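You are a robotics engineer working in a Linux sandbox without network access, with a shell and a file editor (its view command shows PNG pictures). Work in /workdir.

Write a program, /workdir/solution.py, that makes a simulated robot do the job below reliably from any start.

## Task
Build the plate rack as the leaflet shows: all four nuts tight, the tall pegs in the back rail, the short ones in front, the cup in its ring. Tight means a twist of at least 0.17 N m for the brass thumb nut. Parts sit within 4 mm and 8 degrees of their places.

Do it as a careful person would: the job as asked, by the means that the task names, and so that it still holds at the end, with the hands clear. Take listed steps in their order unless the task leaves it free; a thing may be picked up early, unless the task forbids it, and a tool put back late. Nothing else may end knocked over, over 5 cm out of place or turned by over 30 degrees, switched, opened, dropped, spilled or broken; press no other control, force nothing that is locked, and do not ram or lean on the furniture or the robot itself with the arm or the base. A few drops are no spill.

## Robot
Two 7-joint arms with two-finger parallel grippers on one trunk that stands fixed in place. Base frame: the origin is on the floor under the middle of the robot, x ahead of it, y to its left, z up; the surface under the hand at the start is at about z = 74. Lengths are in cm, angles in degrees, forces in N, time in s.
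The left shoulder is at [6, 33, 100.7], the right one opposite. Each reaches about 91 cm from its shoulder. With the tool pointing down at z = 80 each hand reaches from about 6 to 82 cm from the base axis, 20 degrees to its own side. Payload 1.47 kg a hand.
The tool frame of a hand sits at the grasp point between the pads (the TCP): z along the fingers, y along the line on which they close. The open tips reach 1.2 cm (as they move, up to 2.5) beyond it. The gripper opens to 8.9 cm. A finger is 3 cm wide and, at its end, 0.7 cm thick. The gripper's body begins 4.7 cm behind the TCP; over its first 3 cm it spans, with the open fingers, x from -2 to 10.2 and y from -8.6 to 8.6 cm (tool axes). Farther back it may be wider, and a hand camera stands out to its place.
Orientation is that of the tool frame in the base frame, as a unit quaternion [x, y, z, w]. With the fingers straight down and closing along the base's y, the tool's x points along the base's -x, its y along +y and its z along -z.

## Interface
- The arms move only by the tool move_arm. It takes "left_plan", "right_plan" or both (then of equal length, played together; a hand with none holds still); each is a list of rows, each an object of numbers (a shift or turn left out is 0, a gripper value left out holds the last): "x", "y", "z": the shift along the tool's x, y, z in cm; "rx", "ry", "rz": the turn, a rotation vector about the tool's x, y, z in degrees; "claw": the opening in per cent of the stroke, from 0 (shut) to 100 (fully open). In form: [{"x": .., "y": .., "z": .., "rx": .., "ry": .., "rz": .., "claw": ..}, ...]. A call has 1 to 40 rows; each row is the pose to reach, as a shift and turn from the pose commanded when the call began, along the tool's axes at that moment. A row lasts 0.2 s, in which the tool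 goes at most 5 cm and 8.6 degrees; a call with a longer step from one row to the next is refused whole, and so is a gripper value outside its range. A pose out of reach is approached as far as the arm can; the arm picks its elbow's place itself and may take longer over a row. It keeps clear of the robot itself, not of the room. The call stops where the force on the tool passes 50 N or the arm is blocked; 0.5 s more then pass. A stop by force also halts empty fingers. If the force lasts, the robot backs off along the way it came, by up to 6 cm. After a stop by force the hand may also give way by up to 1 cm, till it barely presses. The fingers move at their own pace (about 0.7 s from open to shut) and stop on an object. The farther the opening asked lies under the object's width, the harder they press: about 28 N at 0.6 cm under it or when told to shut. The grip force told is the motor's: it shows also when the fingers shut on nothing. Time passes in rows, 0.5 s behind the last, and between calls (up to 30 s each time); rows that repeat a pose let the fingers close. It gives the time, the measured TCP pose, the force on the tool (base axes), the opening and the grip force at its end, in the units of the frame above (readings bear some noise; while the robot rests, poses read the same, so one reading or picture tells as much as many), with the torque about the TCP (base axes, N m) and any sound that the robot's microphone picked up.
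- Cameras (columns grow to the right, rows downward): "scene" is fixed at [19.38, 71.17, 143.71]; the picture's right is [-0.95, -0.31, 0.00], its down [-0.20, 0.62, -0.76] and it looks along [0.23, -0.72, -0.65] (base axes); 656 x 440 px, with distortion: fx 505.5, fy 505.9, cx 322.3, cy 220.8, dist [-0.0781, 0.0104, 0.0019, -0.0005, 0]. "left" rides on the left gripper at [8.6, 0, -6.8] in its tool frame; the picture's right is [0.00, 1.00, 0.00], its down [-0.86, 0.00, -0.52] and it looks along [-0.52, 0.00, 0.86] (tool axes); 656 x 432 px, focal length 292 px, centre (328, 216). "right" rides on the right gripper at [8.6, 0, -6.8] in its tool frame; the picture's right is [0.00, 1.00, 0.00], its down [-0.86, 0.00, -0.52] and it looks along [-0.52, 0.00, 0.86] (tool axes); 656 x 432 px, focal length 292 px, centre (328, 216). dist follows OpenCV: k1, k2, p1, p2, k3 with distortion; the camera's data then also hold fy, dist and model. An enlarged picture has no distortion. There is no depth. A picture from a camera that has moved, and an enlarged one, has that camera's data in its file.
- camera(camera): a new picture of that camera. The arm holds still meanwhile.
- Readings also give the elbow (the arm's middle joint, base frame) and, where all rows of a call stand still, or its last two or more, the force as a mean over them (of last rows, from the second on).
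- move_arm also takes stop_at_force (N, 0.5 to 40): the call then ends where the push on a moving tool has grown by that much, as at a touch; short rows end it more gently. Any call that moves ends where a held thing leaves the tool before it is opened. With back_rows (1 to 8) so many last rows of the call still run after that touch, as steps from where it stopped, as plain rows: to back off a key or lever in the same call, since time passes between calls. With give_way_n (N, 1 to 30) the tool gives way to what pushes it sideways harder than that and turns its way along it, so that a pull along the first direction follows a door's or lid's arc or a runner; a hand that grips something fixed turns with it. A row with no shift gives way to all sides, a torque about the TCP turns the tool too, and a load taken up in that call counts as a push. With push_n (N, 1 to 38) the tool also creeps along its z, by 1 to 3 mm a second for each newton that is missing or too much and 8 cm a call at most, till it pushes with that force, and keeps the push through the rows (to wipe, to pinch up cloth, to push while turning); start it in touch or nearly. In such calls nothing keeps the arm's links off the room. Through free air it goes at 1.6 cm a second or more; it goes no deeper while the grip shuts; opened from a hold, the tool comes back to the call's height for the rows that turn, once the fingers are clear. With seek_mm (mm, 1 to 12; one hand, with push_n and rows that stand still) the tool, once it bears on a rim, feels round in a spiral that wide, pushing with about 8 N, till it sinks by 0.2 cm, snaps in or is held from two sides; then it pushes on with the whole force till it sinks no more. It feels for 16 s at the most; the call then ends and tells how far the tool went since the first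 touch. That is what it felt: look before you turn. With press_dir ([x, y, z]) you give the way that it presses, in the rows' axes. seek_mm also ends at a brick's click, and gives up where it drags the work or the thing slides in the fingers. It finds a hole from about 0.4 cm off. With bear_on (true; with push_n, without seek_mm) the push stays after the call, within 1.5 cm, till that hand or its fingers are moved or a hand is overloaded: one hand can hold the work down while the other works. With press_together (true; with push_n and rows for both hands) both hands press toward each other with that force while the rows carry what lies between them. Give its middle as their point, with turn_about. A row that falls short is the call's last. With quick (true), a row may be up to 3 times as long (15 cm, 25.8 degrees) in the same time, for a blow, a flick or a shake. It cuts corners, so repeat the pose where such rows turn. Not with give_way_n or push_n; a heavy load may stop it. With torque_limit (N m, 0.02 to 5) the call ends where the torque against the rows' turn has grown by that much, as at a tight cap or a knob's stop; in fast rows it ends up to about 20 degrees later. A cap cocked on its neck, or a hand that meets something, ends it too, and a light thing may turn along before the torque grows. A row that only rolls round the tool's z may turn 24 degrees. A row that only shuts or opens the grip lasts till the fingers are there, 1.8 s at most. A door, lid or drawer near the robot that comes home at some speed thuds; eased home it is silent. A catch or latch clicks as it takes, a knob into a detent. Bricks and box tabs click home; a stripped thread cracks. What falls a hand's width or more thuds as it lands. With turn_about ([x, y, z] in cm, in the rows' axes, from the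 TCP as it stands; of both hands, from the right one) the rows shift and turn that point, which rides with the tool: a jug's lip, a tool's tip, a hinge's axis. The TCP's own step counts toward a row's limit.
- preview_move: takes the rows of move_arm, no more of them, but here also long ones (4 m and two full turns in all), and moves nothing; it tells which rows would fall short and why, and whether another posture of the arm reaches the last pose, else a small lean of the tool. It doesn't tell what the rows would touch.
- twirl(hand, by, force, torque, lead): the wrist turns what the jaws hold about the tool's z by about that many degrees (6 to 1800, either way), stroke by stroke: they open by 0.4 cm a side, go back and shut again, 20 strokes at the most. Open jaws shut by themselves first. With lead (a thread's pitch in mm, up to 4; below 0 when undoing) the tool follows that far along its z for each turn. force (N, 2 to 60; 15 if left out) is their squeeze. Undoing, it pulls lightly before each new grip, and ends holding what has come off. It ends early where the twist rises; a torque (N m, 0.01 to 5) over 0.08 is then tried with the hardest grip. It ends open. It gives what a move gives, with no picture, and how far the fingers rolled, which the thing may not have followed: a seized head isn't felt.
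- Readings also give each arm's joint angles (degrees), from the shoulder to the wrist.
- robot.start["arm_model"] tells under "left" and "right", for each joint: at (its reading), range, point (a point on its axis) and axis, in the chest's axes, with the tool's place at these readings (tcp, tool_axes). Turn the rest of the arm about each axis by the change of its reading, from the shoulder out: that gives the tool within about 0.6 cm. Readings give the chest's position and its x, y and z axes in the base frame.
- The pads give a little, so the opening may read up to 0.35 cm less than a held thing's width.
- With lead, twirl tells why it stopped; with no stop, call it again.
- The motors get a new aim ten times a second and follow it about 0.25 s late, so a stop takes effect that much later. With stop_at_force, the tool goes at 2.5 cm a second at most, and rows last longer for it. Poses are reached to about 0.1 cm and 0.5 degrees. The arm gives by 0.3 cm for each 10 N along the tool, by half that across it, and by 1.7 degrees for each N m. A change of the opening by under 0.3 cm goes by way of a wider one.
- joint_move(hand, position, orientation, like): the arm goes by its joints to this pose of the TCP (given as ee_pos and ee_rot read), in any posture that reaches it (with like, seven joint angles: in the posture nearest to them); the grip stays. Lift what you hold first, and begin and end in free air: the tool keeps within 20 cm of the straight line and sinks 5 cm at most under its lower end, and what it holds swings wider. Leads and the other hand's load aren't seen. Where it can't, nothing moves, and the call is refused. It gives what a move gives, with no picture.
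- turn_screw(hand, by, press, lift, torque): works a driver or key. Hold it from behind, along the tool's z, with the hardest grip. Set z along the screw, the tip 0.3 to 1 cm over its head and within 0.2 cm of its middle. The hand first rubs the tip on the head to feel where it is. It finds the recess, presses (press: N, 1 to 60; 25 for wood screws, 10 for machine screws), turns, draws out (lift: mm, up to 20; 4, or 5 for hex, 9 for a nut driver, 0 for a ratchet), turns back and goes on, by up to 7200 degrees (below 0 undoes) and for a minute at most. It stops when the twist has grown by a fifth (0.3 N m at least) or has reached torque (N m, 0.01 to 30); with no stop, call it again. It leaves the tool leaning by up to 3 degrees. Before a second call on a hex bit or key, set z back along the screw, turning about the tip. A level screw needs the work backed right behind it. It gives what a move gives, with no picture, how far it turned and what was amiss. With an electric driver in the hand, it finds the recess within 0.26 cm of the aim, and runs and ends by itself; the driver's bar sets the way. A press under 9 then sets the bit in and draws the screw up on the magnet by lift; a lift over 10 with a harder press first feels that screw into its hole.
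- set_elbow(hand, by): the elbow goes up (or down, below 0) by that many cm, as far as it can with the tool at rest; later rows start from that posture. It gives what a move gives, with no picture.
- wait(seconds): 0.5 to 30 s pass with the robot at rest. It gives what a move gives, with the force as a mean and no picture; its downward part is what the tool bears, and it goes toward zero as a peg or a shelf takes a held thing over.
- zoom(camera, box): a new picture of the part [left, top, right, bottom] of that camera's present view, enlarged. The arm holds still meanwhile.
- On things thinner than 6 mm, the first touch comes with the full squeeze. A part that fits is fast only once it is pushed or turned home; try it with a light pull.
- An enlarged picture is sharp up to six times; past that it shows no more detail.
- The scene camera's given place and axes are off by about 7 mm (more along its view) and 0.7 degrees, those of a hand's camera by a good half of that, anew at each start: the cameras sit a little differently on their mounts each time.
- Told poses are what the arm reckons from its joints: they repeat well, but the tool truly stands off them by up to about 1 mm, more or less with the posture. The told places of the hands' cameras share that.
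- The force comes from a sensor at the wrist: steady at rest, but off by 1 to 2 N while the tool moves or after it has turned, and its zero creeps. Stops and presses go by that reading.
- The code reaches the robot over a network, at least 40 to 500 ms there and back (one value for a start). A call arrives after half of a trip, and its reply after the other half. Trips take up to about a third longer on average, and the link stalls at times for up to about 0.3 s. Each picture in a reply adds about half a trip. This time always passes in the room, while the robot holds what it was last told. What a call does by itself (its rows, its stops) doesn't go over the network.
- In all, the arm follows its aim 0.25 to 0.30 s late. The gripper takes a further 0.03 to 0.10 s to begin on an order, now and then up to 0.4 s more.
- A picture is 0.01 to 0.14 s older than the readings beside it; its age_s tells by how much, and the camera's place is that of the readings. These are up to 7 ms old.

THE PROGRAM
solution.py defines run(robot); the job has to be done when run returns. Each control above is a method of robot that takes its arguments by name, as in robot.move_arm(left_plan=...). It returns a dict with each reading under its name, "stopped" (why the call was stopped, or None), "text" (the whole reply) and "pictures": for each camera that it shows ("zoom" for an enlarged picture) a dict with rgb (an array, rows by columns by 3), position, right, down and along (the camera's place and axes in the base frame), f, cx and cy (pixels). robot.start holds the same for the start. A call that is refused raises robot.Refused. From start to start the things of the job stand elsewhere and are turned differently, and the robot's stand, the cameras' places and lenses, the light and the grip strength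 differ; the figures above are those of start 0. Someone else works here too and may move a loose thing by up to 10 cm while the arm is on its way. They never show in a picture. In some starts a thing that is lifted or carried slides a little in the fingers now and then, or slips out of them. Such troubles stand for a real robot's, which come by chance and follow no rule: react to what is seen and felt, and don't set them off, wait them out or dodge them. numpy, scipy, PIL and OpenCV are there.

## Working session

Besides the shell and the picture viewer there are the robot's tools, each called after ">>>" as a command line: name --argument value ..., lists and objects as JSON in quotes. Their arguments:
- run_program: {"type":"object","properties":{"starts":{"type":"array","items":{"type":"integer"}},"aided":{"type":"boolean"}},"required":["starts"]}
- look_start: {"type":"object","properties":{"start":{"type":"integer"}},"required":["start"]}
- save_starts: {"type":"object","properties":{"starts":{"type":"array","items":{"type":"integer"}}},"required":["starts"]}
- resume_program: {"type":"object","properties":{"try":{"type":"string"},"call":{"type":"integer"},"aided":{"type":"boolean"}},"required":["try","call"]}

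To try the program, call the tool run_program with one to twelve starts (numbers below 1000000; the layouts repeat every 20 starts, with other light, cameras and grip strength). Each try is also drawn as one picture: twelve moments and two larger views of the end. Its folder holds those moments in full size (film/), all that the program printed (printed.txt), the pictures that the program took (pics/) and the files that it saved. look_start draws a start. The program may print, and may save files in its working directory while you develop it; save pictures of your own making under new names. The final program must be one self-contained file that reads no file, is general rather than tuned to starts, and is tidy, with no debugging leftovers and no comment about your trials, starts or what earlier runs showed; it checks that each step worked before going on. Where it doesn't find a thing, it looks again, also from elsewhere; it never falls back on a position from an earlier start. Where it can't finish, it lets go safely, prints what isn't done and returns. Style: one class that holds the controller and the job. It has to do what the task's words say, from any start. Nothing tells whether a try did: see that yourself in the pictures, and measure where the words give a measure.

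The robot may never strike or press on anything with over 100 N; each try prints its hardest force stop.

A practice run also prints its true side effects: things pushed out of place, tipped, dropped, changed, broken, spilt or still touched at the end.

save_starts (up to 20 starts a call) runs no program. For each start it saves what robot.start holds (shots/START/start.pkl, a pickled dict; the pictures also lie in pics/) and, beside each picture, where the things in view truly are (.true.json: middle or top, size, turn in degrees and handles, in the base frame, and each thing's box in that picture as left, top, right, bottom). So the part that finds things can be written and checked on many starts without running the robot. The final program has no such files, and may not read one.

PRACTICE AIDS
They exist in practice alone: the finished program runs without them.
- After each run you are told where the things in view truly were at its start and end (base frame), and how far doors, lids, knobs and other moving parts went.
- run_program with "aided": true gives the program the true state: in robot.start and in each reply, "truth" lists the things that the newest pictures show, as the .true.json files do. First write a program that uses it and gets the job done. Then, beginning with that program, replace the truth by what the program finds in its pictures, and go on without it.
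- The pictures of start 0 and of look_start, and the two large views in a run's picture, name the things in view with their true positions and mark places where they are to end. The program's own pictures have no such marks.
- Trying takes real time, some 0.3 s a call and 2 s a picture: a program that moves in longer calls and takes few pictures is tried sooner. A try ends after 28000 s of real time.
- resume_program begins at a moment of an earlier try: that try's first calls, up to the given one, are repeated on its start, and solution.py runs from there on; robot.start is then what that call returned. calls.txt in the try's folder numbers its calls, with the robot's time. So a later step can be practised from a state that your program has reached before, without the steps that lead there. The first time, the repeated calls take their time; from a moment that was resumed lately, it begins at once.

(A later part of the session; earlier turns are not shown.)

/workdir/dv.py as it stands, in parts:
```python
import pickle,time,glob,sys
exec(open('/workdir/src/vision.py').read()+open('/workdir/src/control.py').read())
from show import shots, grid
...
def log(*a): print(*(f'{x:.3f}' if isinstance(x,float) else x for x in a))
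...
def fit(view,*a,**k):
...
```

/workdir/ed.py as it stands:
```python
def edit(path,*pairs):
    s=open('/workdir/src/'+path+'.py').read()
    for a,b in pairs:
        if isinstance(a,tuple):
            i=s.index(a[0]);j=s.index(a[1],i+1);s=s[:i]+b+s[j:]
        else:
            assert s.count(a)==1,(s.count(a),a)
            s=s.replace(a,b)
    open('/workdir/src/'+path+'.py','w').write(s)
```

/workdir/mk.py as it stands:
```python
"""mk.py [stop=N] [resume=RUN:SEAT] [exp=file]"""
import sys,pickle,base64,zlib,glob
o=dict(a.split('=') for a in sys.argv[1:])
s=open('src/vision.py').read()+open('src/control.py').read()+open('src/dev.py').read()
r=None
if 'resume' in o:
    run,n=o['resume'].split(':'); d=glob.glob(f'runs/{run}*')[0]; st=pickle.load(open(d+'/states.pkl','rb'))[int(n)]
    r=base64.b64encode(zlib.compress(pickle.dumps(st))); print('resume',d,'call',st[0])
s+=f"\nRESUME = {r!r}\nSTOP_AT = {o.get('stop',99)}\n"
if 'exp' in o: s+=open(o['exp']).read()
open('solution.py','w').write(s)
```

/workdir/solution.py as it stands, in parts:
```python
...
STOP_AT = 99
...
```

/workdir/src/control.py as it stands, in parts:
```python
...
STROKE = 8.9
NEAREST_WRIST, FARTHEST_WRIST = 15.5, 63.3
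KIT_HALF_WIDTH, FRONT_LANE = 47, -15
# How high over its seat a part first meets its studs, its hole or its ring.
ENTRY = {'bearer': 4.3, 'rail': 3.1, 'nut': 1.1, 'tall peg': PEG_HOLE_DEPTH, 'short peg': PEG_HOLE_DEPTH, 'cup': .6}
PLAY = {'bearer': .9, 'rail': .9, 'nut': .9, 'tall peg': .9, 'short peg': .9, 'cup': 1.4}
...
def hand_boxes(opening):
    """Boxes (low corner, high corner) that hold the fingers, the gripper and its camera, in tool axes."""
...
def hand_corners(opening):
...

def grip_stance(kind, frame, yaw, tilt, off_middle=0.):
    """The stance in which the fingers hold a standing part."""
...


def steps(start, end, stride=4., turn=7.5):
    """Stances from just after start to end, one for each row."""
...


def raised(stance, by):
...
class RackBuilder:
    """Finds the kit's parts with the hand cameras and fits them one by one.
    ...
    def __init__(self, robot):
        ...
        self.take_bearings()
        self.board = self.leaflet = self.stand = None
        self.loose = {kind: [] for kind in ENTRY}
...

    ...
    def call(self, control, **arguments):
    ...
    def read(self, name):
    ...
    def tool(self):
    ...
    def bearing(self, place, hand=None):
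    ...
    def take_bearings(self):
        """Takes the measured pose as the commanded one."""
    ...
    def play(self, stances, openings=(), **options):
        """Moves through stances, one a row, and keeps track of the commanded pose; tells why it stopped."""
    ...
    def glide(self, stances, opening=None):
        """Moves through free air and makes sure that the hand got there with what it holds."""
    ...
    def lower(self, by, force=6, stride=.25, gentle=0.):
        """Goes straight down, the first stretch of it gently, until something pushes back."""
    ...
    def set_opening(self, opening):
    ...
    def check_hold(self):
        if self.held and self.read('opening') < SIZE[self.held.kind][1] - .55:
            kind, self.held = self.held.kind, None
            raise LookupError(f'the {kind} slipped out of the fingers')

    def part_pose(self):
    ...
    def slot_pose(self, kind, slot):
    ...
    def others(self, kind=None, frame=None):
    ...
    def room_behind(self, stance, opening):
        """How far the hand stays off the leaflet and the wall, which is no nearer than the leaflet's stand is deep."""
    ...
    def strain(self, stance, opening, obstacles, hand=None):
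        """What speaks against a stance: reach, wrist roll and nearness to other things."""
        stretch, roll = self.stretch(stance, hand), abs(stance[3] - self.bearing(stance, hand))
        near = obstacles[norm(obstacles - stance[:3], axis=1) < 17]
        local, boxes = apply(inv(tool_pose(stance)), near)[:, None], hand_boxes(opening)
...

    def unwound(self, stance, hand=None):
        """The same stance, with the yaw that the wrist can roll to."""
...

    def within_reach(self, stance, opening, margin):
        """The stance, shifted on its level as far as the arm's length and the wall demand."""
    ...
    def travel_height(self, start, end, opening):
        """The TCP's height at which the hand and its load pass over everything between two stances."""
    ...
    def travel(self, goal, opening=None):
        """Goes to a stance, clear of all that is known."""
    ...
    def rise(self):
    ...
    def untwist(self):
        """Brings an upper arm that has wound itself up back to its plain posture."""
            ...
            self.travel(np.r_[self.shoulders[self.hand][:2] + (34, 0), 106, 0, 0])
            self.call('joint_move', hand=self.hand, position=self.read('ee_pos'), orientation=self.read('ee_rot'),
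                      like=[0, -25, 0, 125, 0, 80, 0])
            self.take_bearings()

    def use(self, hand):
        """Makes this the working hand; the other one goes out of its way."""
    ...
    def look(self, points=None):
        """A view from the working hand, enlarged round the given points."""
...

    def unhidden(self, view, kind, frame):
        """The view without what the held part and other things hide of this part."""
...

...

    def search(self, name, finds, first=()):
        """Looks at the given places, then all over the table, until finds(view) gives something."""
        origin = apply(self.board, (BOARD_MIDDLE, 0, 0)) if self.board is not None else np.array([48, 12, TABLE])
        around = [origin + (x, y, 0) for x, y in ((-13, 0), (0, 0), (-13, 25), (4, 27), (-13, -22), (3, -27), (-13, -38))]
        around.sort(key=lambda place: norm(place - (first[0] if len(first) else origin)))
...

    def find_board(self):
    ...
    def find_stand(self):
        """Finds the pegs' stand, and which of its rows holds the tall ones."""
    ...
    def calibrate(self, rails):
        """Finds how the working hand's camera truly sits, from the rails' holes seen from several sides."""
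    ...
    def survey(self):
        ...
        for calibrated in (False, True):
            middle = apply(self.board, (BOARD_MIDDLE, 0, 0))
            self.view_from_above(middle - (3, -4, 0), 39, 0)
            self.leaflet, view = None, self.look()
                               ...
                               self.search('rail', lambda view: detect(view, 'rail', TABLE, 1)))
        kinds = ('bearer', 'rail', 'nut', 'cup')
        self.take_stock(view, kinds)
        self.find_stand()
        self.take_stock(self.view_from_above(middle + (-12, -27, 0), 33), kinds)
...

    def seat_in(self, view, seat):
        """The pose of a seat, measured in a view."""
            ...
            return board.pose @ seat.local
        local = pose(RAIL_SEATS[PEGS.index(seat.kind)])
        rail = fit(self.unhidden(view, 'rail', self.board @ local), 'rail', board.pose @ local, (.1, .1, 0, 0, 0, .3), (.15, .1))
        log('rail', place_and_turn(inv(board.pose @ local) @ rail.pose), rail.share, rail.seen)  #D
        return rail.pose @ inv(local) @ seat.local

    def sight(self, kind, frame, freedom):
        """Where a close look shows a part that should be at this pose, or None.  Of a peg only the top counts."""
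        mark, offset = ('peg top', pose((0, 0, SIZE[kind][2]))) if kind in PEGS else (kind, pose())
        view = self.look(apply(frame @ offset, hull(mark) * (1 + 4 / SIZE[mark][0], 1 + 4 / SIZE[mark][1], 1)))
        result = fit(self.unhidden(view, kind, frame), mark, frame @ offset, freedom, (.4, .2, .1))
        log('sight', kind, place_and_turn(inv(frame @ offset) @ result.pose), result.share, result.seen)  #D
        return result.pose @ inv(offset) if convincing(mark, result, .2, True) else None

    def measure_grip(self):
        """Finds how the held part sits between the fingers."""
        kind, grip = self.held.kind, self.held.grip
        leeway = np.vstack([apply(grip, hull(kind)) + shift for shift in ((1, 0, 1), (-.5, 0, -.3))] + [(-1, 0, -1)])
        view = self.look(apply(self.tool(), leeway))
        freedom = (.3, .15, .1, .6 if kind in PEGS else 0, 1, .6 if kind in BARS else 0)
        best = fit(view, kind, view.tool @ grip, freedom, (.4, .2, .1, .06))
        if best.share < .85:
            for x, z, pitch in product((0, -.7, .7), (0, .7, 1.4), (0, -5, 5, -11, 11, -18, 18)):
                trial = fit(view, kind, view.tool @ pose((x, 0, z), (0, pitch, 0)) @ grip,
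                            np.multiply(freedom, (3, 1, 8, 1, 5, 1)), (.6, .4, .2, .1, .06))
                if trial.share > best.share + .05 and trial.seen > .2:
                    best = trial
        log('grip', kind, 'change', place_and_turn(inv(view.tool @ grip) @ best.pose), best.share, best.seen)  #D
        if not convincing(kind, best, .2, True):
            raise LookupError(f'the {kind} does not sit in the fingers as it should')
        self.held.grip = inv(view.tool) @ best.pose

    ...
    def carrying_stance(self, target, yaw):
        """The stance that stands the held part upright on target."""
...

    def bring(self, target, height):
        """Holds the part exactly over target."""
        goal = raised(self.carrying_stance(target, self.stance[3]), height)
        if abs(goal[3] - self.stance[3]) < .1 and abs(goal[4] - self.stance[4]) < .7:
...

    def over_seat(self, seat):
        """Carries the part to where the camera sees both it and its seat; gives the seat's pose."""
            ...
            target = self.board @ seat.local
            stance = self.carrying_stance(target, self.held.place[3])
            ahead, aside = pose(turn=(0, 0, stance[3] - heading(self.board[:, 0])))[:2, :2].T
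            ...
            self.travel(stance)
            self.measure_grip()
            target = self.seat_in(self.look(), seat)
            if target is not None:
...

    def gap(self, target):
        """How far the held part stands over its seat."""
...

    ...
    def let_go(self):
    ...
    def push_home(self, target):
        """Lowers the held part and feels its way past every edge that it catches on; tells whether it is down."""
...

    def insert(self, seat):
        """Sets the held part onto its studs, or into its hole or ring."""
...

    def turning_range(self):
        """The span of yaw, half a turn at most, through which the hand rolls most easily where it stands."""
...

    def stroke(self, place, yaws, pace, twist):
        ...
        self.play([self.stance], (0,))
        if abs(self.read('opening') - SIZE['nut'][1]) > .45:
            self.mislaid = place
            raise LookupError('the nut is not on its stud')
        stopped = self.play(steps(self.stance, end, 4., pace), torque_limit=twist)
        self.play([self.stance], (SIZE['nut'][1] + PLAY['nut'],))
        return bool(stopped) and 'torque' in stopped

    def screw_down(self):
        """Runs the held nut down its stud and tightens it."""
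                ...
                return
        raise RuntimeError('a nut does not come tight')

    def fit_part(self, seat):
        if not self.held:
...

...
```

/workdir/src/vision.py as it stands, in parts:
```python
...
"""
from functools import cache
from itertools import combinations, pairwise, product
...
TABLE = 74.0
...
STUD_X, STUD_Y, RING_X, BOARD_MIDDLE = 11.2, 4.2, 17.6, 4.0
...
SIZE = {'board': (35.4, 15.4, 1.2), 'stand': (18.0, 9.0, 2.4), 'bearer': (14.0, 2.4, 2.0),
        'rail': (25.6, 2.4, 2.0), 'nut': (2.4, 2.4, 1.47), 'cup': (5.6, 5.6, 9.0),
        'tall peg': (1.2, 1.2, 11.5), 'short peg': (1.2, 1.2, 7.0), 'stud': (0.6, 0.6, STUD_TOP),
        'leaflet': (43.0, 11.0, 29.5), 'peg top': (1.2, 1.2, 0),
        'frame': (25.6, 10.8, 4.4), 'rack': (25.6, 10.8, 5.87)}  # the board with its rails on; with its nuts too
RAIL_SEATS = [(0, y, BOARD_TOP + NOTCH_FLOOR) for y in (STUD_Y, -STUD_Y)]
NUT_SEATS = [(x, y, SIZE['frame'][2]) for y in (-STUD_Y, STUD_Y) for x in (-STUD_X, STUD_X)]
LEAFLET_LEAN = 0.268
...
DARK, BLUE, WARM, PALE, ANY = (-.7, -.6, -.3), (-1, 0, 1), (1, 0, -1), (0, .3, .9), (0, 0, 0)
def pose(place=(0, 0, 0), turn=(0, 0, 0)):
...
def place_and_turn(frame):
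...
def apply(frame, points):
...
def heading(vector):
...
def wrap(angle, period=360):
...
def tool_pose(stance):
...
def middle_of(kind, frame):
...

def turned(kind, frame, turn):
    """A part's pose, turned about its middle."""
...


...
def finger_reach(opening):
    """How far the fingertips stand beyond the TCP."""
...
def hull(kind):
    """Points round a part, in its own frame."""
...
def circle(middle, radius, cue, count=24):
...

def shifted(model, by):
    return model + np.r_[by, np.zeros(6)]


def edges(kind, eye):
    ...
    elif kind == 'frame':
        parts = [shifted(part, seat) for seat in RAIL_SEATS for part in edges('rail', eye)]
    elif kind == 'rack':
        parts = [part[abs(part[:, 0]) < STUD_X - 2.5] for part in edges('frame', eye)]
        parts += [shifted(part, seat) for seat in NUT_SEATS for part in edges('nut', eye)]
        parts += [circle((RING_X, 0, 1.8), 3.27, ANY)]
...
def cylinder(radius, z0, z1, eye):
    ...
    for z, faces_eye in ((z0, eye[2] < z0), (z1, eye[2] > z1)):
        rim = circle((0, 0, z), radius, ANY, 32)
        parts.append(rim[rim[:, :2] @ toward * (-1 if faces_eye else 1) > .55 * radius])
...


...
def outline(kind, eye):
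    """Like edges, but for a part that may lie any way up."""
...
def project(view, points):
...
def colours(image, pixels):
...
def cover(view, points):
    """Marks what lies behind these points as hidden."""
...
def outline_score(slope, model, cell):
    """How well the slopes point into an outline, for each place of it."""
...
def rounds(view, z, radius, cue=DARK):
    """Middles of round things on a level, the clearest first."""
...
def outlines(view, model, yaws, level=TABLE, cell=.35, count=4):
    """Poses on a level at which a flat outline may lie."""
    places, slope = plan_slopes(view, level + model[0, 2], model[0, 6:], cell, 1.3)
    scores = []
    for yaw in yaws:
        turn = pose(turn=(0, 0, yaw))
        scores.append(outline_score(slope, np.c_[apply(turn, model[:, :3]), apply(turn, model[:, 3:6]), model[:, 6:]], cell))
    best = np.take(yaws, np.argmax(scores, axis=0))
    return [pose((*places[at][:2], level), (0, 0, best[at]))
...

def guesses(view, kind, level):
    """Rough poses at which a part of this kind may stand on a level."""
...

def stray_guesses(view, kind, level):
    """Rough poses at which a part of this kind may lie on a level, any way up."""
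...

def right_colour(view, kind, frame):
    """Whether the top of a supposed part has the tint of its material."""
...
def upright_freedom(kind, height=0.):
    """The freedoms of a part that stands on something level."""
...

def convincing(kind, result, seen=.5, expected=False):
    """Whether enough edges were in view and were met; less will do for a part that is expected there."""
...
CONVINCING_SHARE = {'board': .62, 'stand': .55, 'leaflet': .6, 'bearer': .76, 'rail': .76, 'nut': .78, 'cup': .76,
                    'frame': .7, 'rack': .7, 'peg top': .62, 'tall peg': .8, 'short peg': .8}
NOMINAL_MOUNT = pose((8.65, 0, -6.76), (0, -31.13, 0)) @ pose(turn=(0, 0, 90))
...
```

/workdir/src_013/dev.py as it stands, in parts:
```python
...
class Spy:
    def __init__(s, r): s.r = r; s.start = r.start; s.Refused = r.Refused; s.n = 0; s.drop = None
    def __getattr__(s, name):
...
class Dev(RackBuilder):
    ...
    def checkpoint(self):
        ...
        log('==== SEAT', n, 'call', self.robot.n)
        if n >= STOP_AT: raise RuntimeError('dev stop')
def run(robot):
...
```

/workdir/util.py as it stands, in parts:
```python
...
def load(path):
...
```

View /workdir/pics/m.png

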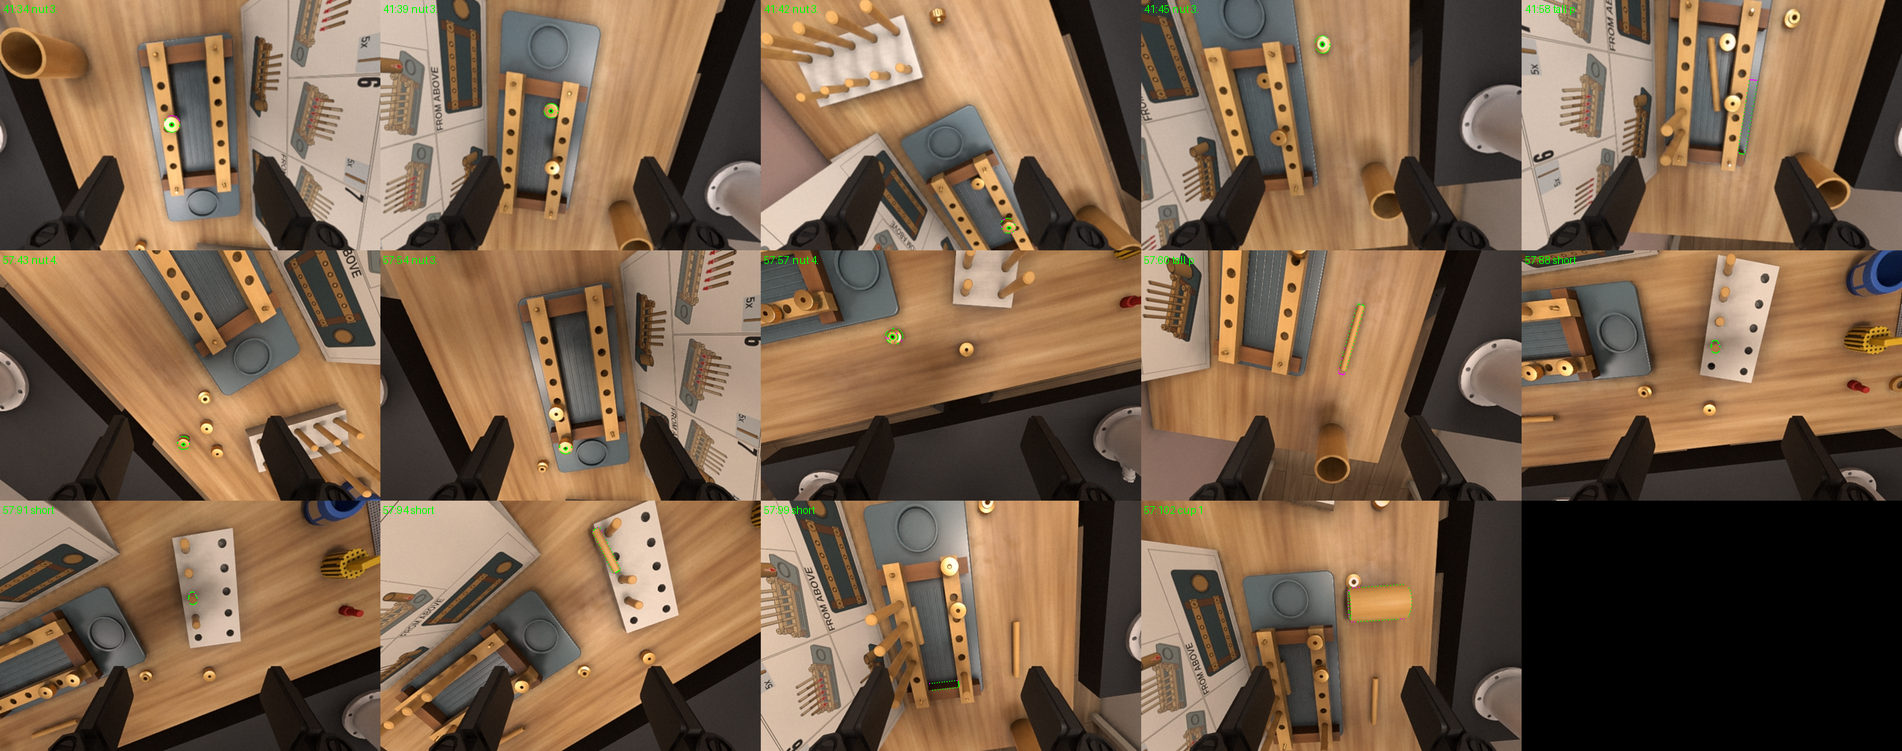

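```bash
cd /workdir && python3 - <<'E'
from ed import edit
edit('vision',
("from functools import cache","from contextlib import suppress\nfrom functools import cache"),
("rim = circle((0, 0, z), radius, ANY, 32)","rim = circle((0, 0, z), radius, ANY, 56 if z1 - z0 > 2 else 32)"),
(("def stray_guesses(","def right_colour("),'''def stray_guesses(view, kind, level, count):
    """Rough poses at which a part of this kind may lie on a level, any way up."""
    _, width, height = SIZE[kind]
    if kind in PEGS:
        standing = [pose((x, y, level)) for x, y, _ in rounds(view, level + height, .56, ANY)[:count]]
    else:
        standing = guesses(view, kind, level)[:2 * count]
    lying = turned(kind, pose((0, 0, (width - height) / 2)), (90, 0, 0) if kind in BARS else (0, 90, 0))
    shape = moved_model(np.vstack(outline(kind, apply(inv(lying), (0, 0, 99)))), lying)
    found = outlines(view, shape, range(0, 360, 10) if kind == 'nut' else range(0, 180, 3), level,
                     .15 if kind in PEGS + ('nut',) else .25, count)
    turns = [(roll, 0, 0) for roll in range(0, 360, 45)] if kind in BARS else \\
        [(0, pitch, 0) for pitch in ((0, -12, 12, -24, 24) if kind in PEGS else (0, 180))]
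    return (standing + [turned(kind, frame, (0, 180, 0)) for frame in standing if kind == 'nut'] +
            [turned(kind, frame @ lying, turn) for frame in found for turn in turns])


def warm_coloured(view, kind, frame):
    """Whether a supposed stray part looks like wood or brass all along."""
    spots = apply(frame, np.vstack(outline(kind, apply(inv(frame), view.camera[:3, 3])))[:, :3])
    pixels = project(view, .6 * spots + .4 * middle_of(kind, frame))
    red, _, blue = np.median(colours(view.rgb, pixels[None])[0], axis=0)
    return blue < (1.05 if kind == 'nut' else .8) * red and red > (.25 if kind == 'bearer' else .5) * np.median(view.rgb[..., 0])


'''),
("""def shifted(model, by):
    return model + np.r_[by, np.zeros(6)]""","""def moved_model(model, frame):
    return np.c_[apply(frame, model[:, :3]), model[:, 3:6] @ frame[:3, :3].T, model[:, 6:]]"""),
("[shifted(part, seat) for seat in RAIL_SEATS","[moved_model(part, pose(seat)) for seat in RAIL_SEATS"),
("[shifted(part, seat) for seat in NUT_SEATS","[moved_model(part, pose(seat)) for seat in NUT_SEATS"),
(("    scores = []\n","    best = np.take"),"    scores = [outline_score(slope, moved_model(model, pose(turn=(0, 0, yaw))), cell) for yaw in yaws]\n"),
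("def turned(kind",'''def top_of(kind, frame):
    return apply(frame, hull(kind))[:, 2].max()


def upright(frame):
    return frame[2, 2] > .97


def long_heading(kind, frame):
    """The heading along which a part lies."""
    return heading(frame[:, 0 if kind in BARS or abs(frame[2, 2]) > .97 else 2])


def turned(kind'''),
("def convincing(kind",'''def stray_freedom(kind, scale=1.):
    return np.multiply((.6, .6, .6, 8, 4, 4) if kind in BARS else (.6, .6, .6, 6, 6, 0), scale)


def convincing(kind'''),
("'frame': .7, 'rack': .7, 'peg top': .62, 'tall peg': .8, 'short peg': .8}","'frame': .7, 'rack': .7, 'peg top': .62, 'tall peg': .8, 'short peg': .8, 'stray': .72}"),
)
edit('control',
("KIT_HALF_WIDTH, FRONT_LANE = 47, -15\n","LEAST_TILT, MOST_TILT = -32, 64\nKIT_HALF_WIDTH, FRONT_LANE = 47, -15\n"),
(("def grip_stance(","def steps("),'''def grip_stance(kind, frame, yaw, tilt, shift):
    """The stance in which the fingers hold a part, shifted along it by so much from the usual spot."""
    _, width, height = SIZE[kind]
    sin, cos = np.sin(np.radians(tilt)), np.cos(np.radians(tilt))
    if kind in BARS or upright(frame):
        along = frame[:3, 0] * np.sign(frame[:3, 0] @ pose(turn=(0, 0, yaw))[:3, 0])
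        above = max(height - 1, .35 + 2.5 * cos + 1.5 * abs(sin)) - height / 2
        return np.r_[middle_of(kind, frame) + shift * along + (0, 0, above), yaw, tilt]
    spot, bite = apply(frame, (0, 0, max(height - 2, .9) + shift)), 1.6 if kind == 'cup' else .45
    room = min(width / 2, spot[2] - apply(frame, hull(kind))[:, 2].min()) - .12
    aside = np.clip((1.5 * abs(sin) + bite * cos - room) / max(abs(sin), .1), 0, 1.4) * np.sign(sin)
    return np.r_[apply(tool_pose((*spot, yaw, tilt)), (aside, 0, bite - finger_reach(width))), yaw, tilt]


def grip_on(kind, frame, stance):
    """The part's pose in tool axes once the fingers have shut on it in this stance."""
    x, _, z = (pose(turn=(0, 0, -stance[3])) @ frame)[:3, 0 if kind in BARS else 2]
    pitch = wrap(heading((x, -z)), 180) if kind in BARS else heading((z, x))
    middle = apply(inv(tool_pose(stance)), middle_of(kind, frame)) * (1, 0, 1)
    return pose(middle) @ inv(tool_pose((0, 0, 0, 0, stance[4] + pitch))) @ pose((0, 0, -SIZE[kind][2] / 2))


def placing_stance(kind, grip, target, yaw):
    """The stance that stands a part on target, as upright as the hand can tilt."""
    stance = np.r_[0, 0, 0, yaw, np.clip(heading((-grip[2, 2], grip[0, 2])), -MOST_TILT, MOST_TILT + 4)]
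    if kind in BARS:
        stance[3] += wrap(heading(target[:, 0]) - heading((tool_pose(stance) @ grip)[:, 0]), 180)
    stance[:3] = target[:3, 3] - (tool_pose(stance) @ grip)[:3, 3]
    return stance


'''),
("self.board = self.leaflet = self.stand = None","self.board = self.workplace = self.leaflet = self.stand = None"),
("""            kind, self.held = self.held.kind, None
            raise LookupError(f'the {kind} slipped""","""            kind, self.held, self.mislaid = self.held.kind, None, self.stance[:2].copy()
            raise LookupError(f'the {kind} slipped"""),
(("        near = obstacles[norm(obstacles - stance[:3]","    def unwound"),'''        tool, boxes = tool_pose(stance), hand_boxes(opening)
        local = apply(inv(tool), obstacles)
        local = local[(abs(local - (3, 0, -13)) < (9.5, 10, 18)).all(axis=1), None]
        outside = np.maximum(boxes[:, 0] - local, local - boxes[:, 1])
        gap = (norm(np.maximum(outside, 0), axis=2) + np.minimum(outside.max(axis=2), 0)).min(initial=9)
        behind, under = self.room_behind(stance, opening), apply(tool, hand_corners(opening)[:32])[:, 2].min() - TABLE
        excess = np.maximum([stretch - 53, stretch - 61.5, 24 - stretch, 17 - stretch, roll - 90, roll - 135,
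                             1.5 - gap, .3 - gap, 2.5 - behind, .8 - behind, 2.2 - under], 0)
        return np.sum((excess / (6, .2, 5, .5, 25, 3, .8, .08, 1.2, .08, .25)) ** 2)

'''),
("""            self.call('joint_move', hand=self.hand, position=self.read('ee_pos'), orientation=self.read('ee_rot'),
                      like=[0, -25, 0, 125, 0, 80, 0])
""","""            with suppress(self.robot.Refused):
                self.call('joint_move', hand=self.hand, position=self.read('ee_pos'), orientation=self.read('ee_rot'),
                          like=[0, -25, 0, 125, 0, 80, 0])
"""),
(("    def unhidden(self","    def search("),'''    def unhidden(self, view, kind, frame, top=None):
        """The view without what the held part and higher things hide of this part."""
        view = Record(**{**vars(view), 'clear': view.clear.copy()})
        things = self.others(kind, frame)
        if self.held and self.held.kind != kind:
            things.append((self.held.kind, view.tool @ self.held.grip))
        for other, at in things:
            if top_of(other, at) > (top or top_of(kind, frame)) + .3 and (kind, other) != ('board', 'stud'):
                cover(view, apply(at, hull(other) * (1 + .4 / np.array(SIZE[other])) - (0, 0, .2)))
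        return view

    def view_from_above(self, place, distance, yaw=None, points=None):
        """Takes the camera to where it looks down on a place, with the given yaw if that comes easily."""
        obstacles, choices = self.obstacles(), []
        for roll, tilt in product(range(-120, 121, 20), (0, 15, 30, 45)):
            stance = np.r_[0, 0, 0, self.bearing(place) + roll, tilt]
            stance[:3] = place[:3] - apply(tool_pose(stance) @ NOMINAL_MOUNT, (0, -.2 * distance, distance))
            wish = abs(stance[3] - self.stance[3]) / 150 if yaw is None else abs(wrap(stance[3] - yaw)) / 25
            choices.append((self.strain(stance, STROKE, obstacles) + wish + ((tilt - 20) / 30) ** 2, stance))
        stance = self.within_reach(min(choices, key=lambda choice: choice[0])[1], STROKE, 1)
        stance[2] = max(stance[2], self.travel_height(stance, stance, STROKE))
        self.travel(stance, None if self.held else STROKE)
        view = self.look(points)
        if self.leaflet is not None:
            width, _, height = SIZE['leaflet']
            cover(view, apply(self.leaflet, [(x * width, LEAFLET_LEAN * z, z) for x in (-.5, .5) for z in (1.5, height)]))
        return view

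    def is_new(self, kind, frame):
        """Whether a part lies within this kit's share of the table, and not where one is known to be."""
        middle = middle_of(kind, frame)
        alike = [middle_of(other, at) for other, at in self.things() if other == kind or {other, kind} == set(PEGS)]
        return abs(middle[1] - self.workplace[1]) < KIT_HALF_WIDTH + 8 and all(norm((middle - other)[:2]) > 1.8 for other in alike)

    def take_stock(self, view, kinds):
        """Notes the parts that a view shows standing on the table; gives the new ones."""
        found = [(kind, frame) for kind in kinds for frame in detect(view, kind) if self.is_new(kind, frame)]
        for kind, frame in found:
            self.loose[kind].append(frame)
        log('stock', [(k, place_and_turn(f)[[0, 1, 5]]) for k, f in found])  #D
        return found

    def strays_in(self, kind, views, levels, count):
        """Fits of unknown parts that lie any way up on or near the given levels, the best first."""
        results = []
        for level in np.add(TABLE, levels):
            first, *more = [self.unhidden(view, kind, pose(), level + 1) for view in views]
            results += [fit(first, kind, guess, stray_freedom(kind), (.7, .35, .15), outline, more)
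                        for guess in stray_guesses(first, kind, level, count)]
        found = []
        for result in sorted(results, key=lambda result: -result.share - .25 * result.seen):
            apart = all(norm(middle_of(kind, result.pose - other.pose)[:2]) > 2.5 for other in found)
            if (apart and convincing('stray', result, .45, True) and self.is_new(kind, result.pose)
                    and warm_coloured(views[0], kind, result.pose)):
                found.append(result)
        log('strays', len(views), [(np.r_[middle_of(kind, r.pose), r.pose[2, 2], r.share, r.seen]) for r in found[:4]])  #D
        return found

    def take_strays(self, view, kind, checked):
        """Checks from two sides whatever in a view may be a stray part, and notes the first one that is."""
        for rough in self.strays_in(kind, [view], (0, 1.2, 2.8, 4.4), 8)[:3]:
            middle, distance = middle_of(kind, rough.pose), 19 + max(SIZE[kind]) / 3
            if sum(norm((middle - other)[:2]) < 2 for other in checked) > 1:
                continue
            checked.append(middle)
            points = np.vstack([apply(rough.pose, hull(kind)) + shift for shift in product((-2, 2), repeat=3)])
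            across = pose(middle, (0, 0, long_heading(kind, rough.pose)))
            views = [self.view_from_above(apply(across, (0, side * distance, 0)), distance, None, points) for side in (-.3, .3)]
            for result in self.strays_in(kind, views, np.arange(0, 5.1, .625), 3)[:1]:
                if convincing('stray', result, .45):
                    self.loose[kind].append(result.pose)
                    return [result.pose]
        return []

'''),
("""        origin = apply(self.board, (BOARD_MIDDLE, 0, 0)) if self.board is not None else np.array([48, 12, TABLE])
""","""        origin = np.array([48, 12, TABLE]) if self.workplace is None else self.workplace
"""),
("""            middle = apply(self.board, (BOARD_MIDDLE, 0, 0))
            self.view_from_above(middle - (3""","""            middle = self.workplace = apply(self.board, (BOARD_MIDDLE, 0, 0))
            self.view_from_above(middle - (3"""),
("""        kinds = ('bearer', 'rail', 'nut', 'cup')
""","""        kinds = ('bearer', 'rail', 'nut', 'cup')
        self.loose = {kind: [] for kind in ENTRY}
"""),
(("    def seat_in(self","        local = pose(RAIL_SEATS"),'''    def track_board(self, view):
        """Brings the board's pose up to date; gives it as measured, or None if the view does not show it there."""
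        stage = self.stage()
        board = fit(self.unhidden(view, stage, self.board), stage, self.board, upright_freedom(stage, .05))
        log(stage, place_and_turn(inv(self.board) @ board.pose), board.share, board.seen)  #D
        if not convincing(stage, board, .1):
            return None
        self.board = pose((*board.pose[:2, 3], TABLE), (0, 0, heading(board.pose[:, 0])))
        return board.pose

    def seat_in(self, view, seat):
        """The pose of a seat as measured in a view, or None."""
        board = self.track_board(view)
        if board is None or seat.kind not in PEGS:
            return None if board is None else board @ seat.local
'''),
("'rail', board.pose @ local, (.1","'rail', board @ local, (.1"),
("inv(board.pose @ local) @ rail.pose","inv(board @ local) @ rail.pose"),
(("    def sight(self","    def measure_grip"),'''    def sight(self, kind, frame, freedom):
        """Where a close look shows a part that should be at this pose, or None.  Of a standing peg only the top counts."""
        mark, offset = ('peg top', pose((0, 0, SIZE[kind][2]))) if kind in PEGS and upright(frame) else (kind, pose())
        view = self.look(np.vstack([apply(frame @ offset, hull(mark)) + (x, y, 0) for x, y in product((-1.6, 1.6), repeat=2)]))
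        result = fit(self.unhidden(view, kind, frame), mark, frame @ offset, freedom, (.4, .2, .1),
                     edges if upright(frame) else outline)
        log('sight', kind, place_and_turn(inv(frame @ offset) @ result.pose), result.share, result.seen)  #D
        return result.pose @ inv(offset) if convincing(mark if upright(frame) else 'stray', result, .2, True) else None

    def sits(self, seat):
        return self.sight(seat.kind, self.board @ seat.local, (.3, .3, .1, 0, 0, seat.kind in BARS)) is not None

    def review(self, seats):
        """Looks at fitted parts, from several sides if need be, and reopens the seats of those that are not there."""
        for shift in ((-4, -4, 5), (-2, 7, 5), (-2, -13, 5)):
            if self.track_board(self.view_from_above(self.board[:3, 3] + shift, 30)) is None:
                self.find_board()
            seats = [seat for seat in seats if not self.sits(seat)]
            if not seats:
                return
        for seat in seats:
            seat.done, self.mislaid = False, (self.board @ seat.local)[:2, 3]
        raise LookupError(f'a {seats[0].kind} is not in its place')

'''),
('''"""Finds how the held part sits between the fingers."""''','''"""Finds how the held part sits between the fingers; tells whether it was seen well."""'''),
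(("""        if not convincing(kind, best, .2, True):""","    def bring(self"),'''        if convincing(kind, best, .2, True):
            self.held.grip = inv(view.tool) @ best.pose
        return convincing(kind, best, .2, True)

    # Picking

    def choose_grip(self, kind, frame, target):
        """The hand and the stances with which a part is best taken from frame to target."""
        opening, lying = SIZE[kind][1] + PLAY[kind], kind not in BARS and not upright(frame)
        obstacles, choices = self.obstacles(kind, frame), []
        frames, shifts = [frame], (0, -2, 2, -4.5, 1.5 - SIZE[kind][0] / 2) if kind in BARS else (0,)
        if lying and kind in PEGS:
            frames, shifts = [frame, turned(kind, frame, (0, 180, 0))], (0, 1 - SIZE[kind][2] / 3)
        place_turns = (0, 180) if kind in BARS else range(0, 360, 15)
        pick_turns = place_turns if abs(frame[2, 2]) > .97 else (0, 180)
        hands = ['left'] if kind in BARS else self.shoulders
        for hand, at, tilt, shift in product(hands, frames, range(LEAST_TILT * lying, 49 + 16 * lying, 8), shifts):
            picks = [self.unwound(grip_stance(kind, at, long_heading(kind, at) + turn, tilt, shift), hand) for turn in pick_turns]
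            strains = [self.strain(pick, opening, obstacles, hand) for pick in picks]
            for number in np.argsort(strains)[:1 + lying]:
                pick, grip = picks[number], grip_on(kind, at, picks[number])
                for turn in place_turns:
                    place = self.unwound(placing_stance(kind, grip, target, heading(target[:, 0]) + turn), hand)
                    lean = abs(heading((-grip[2, 2], grip[0, 2])) - place[4])
                    if lean > (95 if at[2, 2] < -.7 else 1):
                        break
                    cost = (strains[number] + 1.5 * self.strain(place, opening, obstacles, hand) + (tilt ** 2 + place[4] ** 2) / 650 +
                            abs(shift) / 2 + abs(place[3] - pick[3]) / 200 + abs(wrap(turn, 180)) / 60 + lean / 4 +
                            (hand != self.hand) + (hand not in self.mounts))
                    choices.append(Record(cost=cost, hand=hand, frame=at, pick=pick, place=place, shift=shift))
        return min(choices, key=lambda choice: choice.cost)

    def at_hand(self, kind):
        return self.loose[kind] + [self.slot_pose(kind, slot) for slot in self.filled_slots.get(kind, ())]

    def strike_off(self, kind, frame):
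        """Forgets a loose part; unless it turns up in the fingers, it will be sought from here."""
        self.loose[kind] = [other for other in self.loose[kind] if norm(middle_of(kind, other - frame)) > 1]
        if kind in PEGS:
            self.filled_slots[kind] = [slot for slot in self.filled_slots[kind]
                                       if norm(middle_of(kind, self.slot_pose(kind, slot) - frame)) > 1]
        self.mislaid = middle_of(kind, frame)[:2]

    def next_part(self, kind):
        """The pose of the part of this kind that is to be taken next: first any that lies on the board, last any that fell over."""
        def finds(view):
            self.track_board(view)
            plain = self.mislaid is None and kind not in PEGS and self.take_stock(view, [kind])
            return plain or self.take_strays(view, kind, checked)

        def rank(frame):
            x, y, _ = apply(inv(self.board), middle_of(kind, frame))
            return (abs(x - BOARD_MIDDLE) > 18 or abs(y) > 8, not upright(frame),
                    norm(frame[:2, 3] - self.shoulders['left'][:2]))

        if self.mislaid is not None or not self.at_hand(kind):
            checked = []
            with suppress(RuntimeError):
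                self.search(kind, finds, [] if self.mislaid is None else [np.r_[self.mislaid, TABLE]])
            self.mislaid = None
        if not self.at_hand(kind):
            raise RuntimeError(f'no {kind} is to be seen')
        return min(self.at_hand(kind), key=rank)

    def look_closely(self, kind, frame):
        """The pose of a part that is about to be picked, seen from right above it."""
        in_stand = any(np.allclose(frame, self.slot_pose(kind, slot)) for slot in self.filled_slots.get(kind, ()))
        if in_stand:
            view = self.look(apply(self.stand, hull('stand') * 1.1))
            stand = fit(self.unhidden(view, 'stand', self.stand), 'stand', self.stand, upright_freedom('stand'))
            if not convincing('stand', stand, .25):
                self.find_stand()
                raise LookupError('the peg stand was not where it had been seen')
            frame, self.stand = stand.pose @ inv(self.stand) @ frame, stand.pose
        seen = self.sight(kind, frame, upright_freedom(kind) if upright(frame) else stray_freedom(kind, .25))
        self.strike_off(kind, frame)
        if seen is None:
            raise LookupError(f'the {kind} was not where it had been seen')
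        return frame if in_stand else seen

    def pick(self, kind, frame, target):
        """Takes up a part in such a way that it can be stood on target."""
        plan = self.choose_grip(kind, frame, target)
        log('plan', kind, plan.hand, plan.cost, plan.pick, plan.place, plan.shift)  #D
        self.use(plan.hand)
        self.untwist()
        if self.hand not in self.mounts:
            self.calibrate([self.board @ seat.local for seat in self.seats if seat.kind == 'rail'])
        width, opening = SIZE[kind][1], SIZE[kind][1] + PLAY[kind]
        self.travel(raised(plan.pick, 6.5), opening)
        seen = self.look_closely(kind, plan.frame)
        turn = wrap(long_heading(kind, seen) - long_heading(kind, plan.frame)) if kind in BARS or abs(seen[2, 2]) < .9 else 0
        stance = grip_stance(kind, seen, plan.pick[3] + turn, plan.pick[4], plan.shift)
        depth = min(6, .5 + top_of(kind, seen) - apply(tool_pose(stance), hand_corners(opening))[:, 2].min())
        self.glide(steps(self.stance, raised(stance, depth), 1.5))
        if not self.lower(depth, 7, .4) or self.stance[2] < stance[2] + .4:
            self.set_opening(0)
            if -.55 < self.read('opening') - width < .45:
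                grip = grip_on(kind, seen, np.r_[self.tool()[:3, 3], stance[3:]])
                self.held, self.mislaid = Record(kind=kind, grip=grip, place_yaw=plan.place[3]), None
                return
            self.set_opening(opening)
        if self.filled_slots.get(kind):
            self.find_stand()
        raise LookupError(f'the fingers did not get hold of the {kind}')

    # Setting right what fell over

    def free_spot(self, kind, frame):
        """A pose on the bare table, not far from the part, with room all round."""
        def cost(spot):
            points = apply(spot, hull(kind))
            off_board = (abs(apply(inv(self.board), points) - (BOARD_MIDDLE, 0, 0)) - np.divide(SIZE['board'], 2))[:, :2].max(axis=1)
            return norm((spot - frame)[:2, 3]) / 15 - min(tree.query(points[:, :2])[0].min(), off_board.min(), 8)

        tree, span = cKDTree(self.obstacles(kind, frame)[:, :2]), 31 - SIZE[kind][0] / 2
        return min((pose(self.workplace + (x, y, 0), (0, 0, 90)) for x in range(-16, 1, 2) for y in np.linspace(-span, span, 15)),
                   key=cost)

    def put_down(self, spot):
        """Lowers the held part onto the table until it or a finger touches, and lets go; gives its pose."""
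        kind, grip = self.held.kind, self.held.grip
        stance = self.unwound(placing_stance(kind, grip, spot, self.held.place_yaw))
        lowest = apply(tool_pose(stance), np.vstack([apply(grip, hull(kind)), hand_corners(SIZE[kind][1])]))[:, 2].min()
        self.travel(raised(stance, TABLE + 1.5 - lowest))
        self.lower(3.5, 4, .12)
        self.check_hold()
        frame = self.part_pose()
        self.let_go()
        self.glide(steps(self.stance, raised(self.stance, 5), 1.))
        return frame

    def tip_over(self, middle, way, width):
        """Rolls a bar of this present width onto its next face, with the shut fingertips on its upper edge."""
        edge = middle[:2] + way[:2] * (width / 2 + .25)
        height = sum(SIZE['rail'][1:]) - width
        self.travel(np.r_[edge, TABLE + height + finger_reach(0) + 2.5, self.stance[3], 0])
        self.set_opening(0)
        self.lower(3, 4, .12)
        self.play(steps(self.stance, self.stance + np.r_[3.6 * way[:2], 0, 0, 0], .1), push_n=5)
        self.take_bearings()
        self.glide(steps(self.stance, raised(self.stance, 5), 1.))

    def set_right(self, kind, frame):
        """Takes a part that has fallen over to a free spot and turns it there by a quarter turn toward upright."""
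        spot = self.free_spot(kind, frame)
        self.pick(kind, frame, spot)
        _, top_side, top_down = self.tool()[:3, :3].T @ frame[:3, 2]
        width = self.read('opening')
        frame = self.put_down(spot)
        if kind in BARS and (width < np.mean(SIZE[kind][1:]) or top_down > 0):
            self.tip_over(middle_of(kind, frame), -np.sign(top_side) * self.tool()[:3, 1], width)
        elif kind in PEGS:
            self.loose[kind].append(pose((*frame[:2, 3], TABLE)))
            self.mislaid = None

    # Fitting

'''),
("goal = raised(self.carrying_stance(target, self.stance[3]), height)","goal = raised(placing_stance(self.held.kind, self.held.grip, target, self.stance[3]), height)"),
("stance = self.carrying_stance(target, self.held.place[3])","stance = placing_stance(kind, self.held.grip, target, self.held.place_yaw)"),
(("""            self.measure_grip()
            target = self.seat_in""","    def gap(self"),'''            if self.measure_grip():
                target = self.seat_in(self.look(), seat)
                if target is not None:
                    return target
                if height:
                    self.find_board()
        self.put_down(self.free_spot(kind, self.part_pose()))
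        raise LookupError(f'the {kind} and its place were not both to be seen')

'''),
("""        kind, self.held = self.held.kind, None
        self.set_opening(""","""        kind, self.held, self.mislaid = self.held.kind, None, self.part_pose()[:2, 3]
        self.set_opening("""),
(("    def insert(self","    def turning_range"),'''    def has_entered(self, seat):
        """Whether the held part stands squarely on this seat's studs, or in its hole or ring, however high."""
        offset = inv(self.board @ seat.local) @ self.part_pose()
        square = seat.kind not in BARS or norm(offset[1:3, 0]) < .035
        return seat.kind == self.held.kind and square and norm(offset[:2, 3]) < .6 and offset[2, 3] < ENTRY[seat.kind] - .2

    def insert(self, seat):
        """Sets the held part onto its studs, or into its hole or ring."""
        kind, entry, target = seat.kind, ENTRY[seat.kind], self.board @ seat.local
        for _ in range(4):
            if not self.has_entered(seat):
                target = self.over_seat(seat)
                self.bring(target, entry + .3)
            if self.push_home(target):
                seen = self.sight(kind, self.part_pose(), (.3, .3, .05, 0, kind in BARS, kind in BARS))
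                if seen is not None and norm((seen - target)[:2, 3]) < .8 and abs(seen[2, 0]) < (.035 if kind in BARS else .09):
                    return
            if kind in BARS and self.measure_grip() and self.has_entered(seat):
                self.let_go()  # pulled back, it would jam and lift the board
                raise LookupError(f'the {kind} stuck on its studs')
            self.bring(target, entry + 1)
        raise LookupError(f'the {kind} did not go into its place')

'''),
("""        if abs(self.read('opening') - SIZE['nut'][1]) > .45:
            self.mislaid = place
            raise LookupError('the nut is not on its stud')
        stopped = self.play(steps(self.stance, end, 4., pace), torque_limit=twist)
        self.play([self.stance], (SIZE['nut'][1] + PLAY['nut'],))
""","""        gripped = abs(self.read('opening') - SIZE['nut'][1]) < .45
        stopped = gripped and self.play(steps(self.stance, end, 4., pace), torque_limit=twist)
        self.play([self.stance], (SIZE['nut'][1] + PLAY['nut'],))
        if not gripped:
            raise LookupError('the nut is not on its stud')
"""),
("raise RuntimeError('a nut does not come tight')","raise LookupError('the nut does not come tight')"),
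)
s=open('src/control.py').read()
s=s[:s.index("    def fit_part(self")]+'''    # The job

    def fit_part(self, seat):
        """Fits a part into this seat, or into the one that it has fallen into."""
        kind = seat.kind
        if not self.held:
            frame = self.next_part(kind)
            if not upright(frame):
                self.set_right(kind, frame)
                raise LookupError(f'the {kind} had to be turned upright first')
            self.pick(kind, frame, self.board @ seat.local)
        seat = next((other for other in self.seats if not other.done and self.has_entered(other)), seat)
        self.insert(seat)
        if kind == 'nut':
            self.screw_down()
        else:
            self.let_go()
        self.glide(steps(self.stance, raised(self.stance, 4.5), 1.5))
        seat.done, self.mislaid = True, None
        if kind == 'bearer' or not self.sits(seat):
            self.review([seat])

    def assemble(self):
        for seat in self.seats:
            while not seat.done:
                self.checkpoint()  #D
                self.persist(9, self.fit_part, seat)
        self.review([seat for seat in self.seats if seat.kind not in BARS])

    def persist(self, tries, step, *arguments):
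        for _ in range(tries):
            try:
                return step(*arguments)
            except LookupError as trouble:
                if type(trouble) is not LookupError: raise  #D
                print(f'Trying again: {trouble}.')
                log('TROUBLE', trouble)  #D
        raise RuntimeError('a step went wrong time and again')

    def withdraw(self):
        """Sets down what the hand still holds and takes the hand up, clear of everything."""
        for _ in range(3):
            with suppress(LookupError, self.robot.Refused):
                if self.held:
                    self.put_down(self.free_spot(self.held.kind, self.part_pose()))
                return self.rise()

    def build(self):
        try:
            if not self.mounts:  #D
                self.persist(4, self.survey)
            self.persist(3, self.assemble)
            print('The rack is built.')
        except (RuntimeError, self.robot.Refused) as trouble:
            missing = [seat.kind for seat in self.seats if not seat.done]
            print(f'Stopped: {trouble}. Not done:', ', '.join(missing) or 'the last check')
        finally:
            self.withdraw()
'''
open('src/control.py','w').write(s)
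edit('dev',("""        if n >= STOP_AT""","""        if DROPS and n not in self.robot.planned:
            self.robot.planned.add(n); rng = self.robot.rng
            if rng.random() < DROPS.get(self.seats[n].kind[0], 0): self.robot.drop = [int(rng.random() < .25), rng.random()]
        if n >= STOP_AT"""),
("s.n = 0; s.drop = None","s.n = 0; s.drop = None; s.planned = set(); s.rng = np.random.default_rng()"))
m=open('mk.py').read().replace("""if 'exp' in o""","""s+=f"DROPS = { {k[0]: float(k[1:]) for k in o['drops'].split(',')} if 'drops' in o else None}\\n"
if 'exp' in o""")
open('mk.py','w').write(m)
E
cat > t5.py <<'E'
from dv import *
S=pickle.load(open('runs/013_start40/states.pkl','rb'))
def at(n):
    b=RackBuilder.__new__(RackBuilder); vars(b).update(pickle.loads(S[n][1])); b.reading=S[n][2]; b.workplace=apply(b.board,(4,0,0)); return b
for n in (0,2,4,8,12,13,17,18):
    b=at(n); s=b.seats[n]; t=time.process_time(); p=b.choose_grip(s.kind,b.next_part(s.kind),b.board@s.local); print(n,s.kind,p.hand,round(p.cost,1),p.pick,p.place,p.shift,round(time.process_time()-t,1))
rng=np.random.default_rng(0)
for n,turn,where in ((10,90,(0,0,1.2)),(10,90,(5,-14,0)),(15,90,(0,0,1.2)),(15,90,(15,-14,0)),(5,90,(15,-14,0)),(5,180,(15,-14,0)),(5,180,(0,0,1.2)),(18,90,(5,-16,0))):
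    b=at(n); k=b.seats[n].kind; h=SIZE[k][2]; r=SIZE[k][1]/2 if turn==90 else h/2
    f=turned(k,b.board@pose(np.add(where,(0,0,r-h/2)),(0,0,rng.uniform(-20,20) if where[2] else rng.uniform(0,360))),(0,turn,0)); b.loose[k].append(f)
    t=time.process_time(); sp=b.free_spot(k,f); p=b.choose_grip(k,f,sp); print(n,k,turn,apply(inv(b.board),sp[:3,3])[:2],p.hand,round(p.cost,1),p.pick,p.place,round(p.shift,1),round(time.process_time()-t,1))
E
python3 t5.py; grep "^plan" runs/013_start40/log.txt | sed -n '1p;3p;5p;9p;13p;14p;18p;19p'
```

```text
0 bearer left 0.2 [48.78 28.76 76.85 -6.09  0.  ] [52.42 -1.57 78.05 -1.03  0.  ] 0 0.1
2 rail left 0.0 [ 30.37   6.14  76.85 -87.15   0.  ] [ 56.96   9.63  79.25 -91.02   0.  ] 0 0.1
4 nut left 2.3 [ 31.26 -13.93  76.85   0.     0.  ] [ 48.63  20.97  81.25 -90.86   0.  ] 0 0.2
8 tall peg left 4.5 [ 45.98 -31.76  84.9  -68.26  24.  ] [ 57.04  16.43  87.25 -91.02  24.  ] 0 0.2
12 tall peg right 0.7 [ 60.3  -29.94  84.9    6.91   8.  ] [56.8   2.98 87.25 89.28  8.  ] 0 0.3
13 short peg right 0.9 [ 45.28 -26.14  80.4    6.91   8.  ] [48.58 16.67 82.75 89.31  8.  ] 0 0.4
17 short peg right 0.3 [ 59.53 -24.53  80.4   82.38   8.  ] [48.41  3.08 82.75 89.26  8.  ] 0 0.4
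18 cup right 1.6 [34.27 32.96 82.   60.   16.  ] [52.47 -7.82 83.2  89.27 16.  ] 0 0.2
10 tall peg 90 [ -8.81 -16.18] left 15.0 [ 52.97   6.42  78.21 -85.3  -24.  ] [  37.85   20.9    83.12 -120.     66.  ] 0 0.7
10 tall peg 90 [  4.22 -16.  ] right 7.3 [34.23  4.48 76.91  6.35 48.  ] [ 35.49   7.78  84.18 120.   -42.  ] 0 0.6
15 short peg 90 [ -8.78 -16.2 ] right 49.0 [51.98  7.71 78.11 70.77 48.  ] [ 34.64  19.95  79.68 150.   -42.  ] 0 1.1
15 short peg 90 [ 12.93 -15.87] right 6.3 [38.67 -7.19 76.91 95.08 48.  ] [ 36.64  -0.61  79.68  90.   -42.  ] 0 0.7
5 nut 90 [ 12.79 -15.85] left 7.9 [36.79 -5.75 76.56 21.78 64.  ] [ 36.63  -4.21  76.52 -90.   -26.  ] 0 0.2
5 nut 180 [ 12.79 -15.85] left 256.1 [  38.47   -5.01   77.03 -107.4   -32.  ] [ 36.63  -1.32  73.65 -90.    68.  ] 0 0.6
5 nut 180 [-25.8   -0.52] left 263.1 [  52.77    9.69   78.23 -161.73  -32.  ] [ 52.63  37.    73.65 -90.    68.  ] 0 0.7
18 cup 90 [-24.15  -4.36] left 7.9 [33.8   5.39 77.23 -8.11 40.  ] [ 48.65  34.41  81.36  90.   -50.  ] 0 0.2
plan bearer left 0.166 [48.78 28.76 76.85 -6.09 0.] [52.42 -1.57 78.05 -1.03 0.] 0
plan rail left 0.0215 [30.37 6.14 76.85 -87.15 0.] [56.96 9.63 79.25 -91.02 0.] 0
plan nut left 2.32 [31.26 -13.93 76.85 0. 0.] [48.63 20.97 81.25 -90.86 0.] 0
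plan tall peg left 4.49 [45.98 -31.76 84.9 -68.26 24.] [57.04 16.43 87.25 -91.02 24.] 0
plan tall peg right 0.704 [60.3 -29.94 84.9 6.91 8.] [56.8 2.98 87.25 89.28 8.] 0
plan short peg right 0.929 [45.28 -26.14 80.4 6.91 8.] [48.58 16.67 82.75 89.31 8.] 0
plan short peg right 0.337 [59.53 -24.53 80.4 82.38 8.] [48.41 3.08 82.75 89.26 8.] 0
plan cup right 1.57 [34.27 32.96 82. 60. 16.] [52.47 -7.82 83.2 89.27 16.] 0
```

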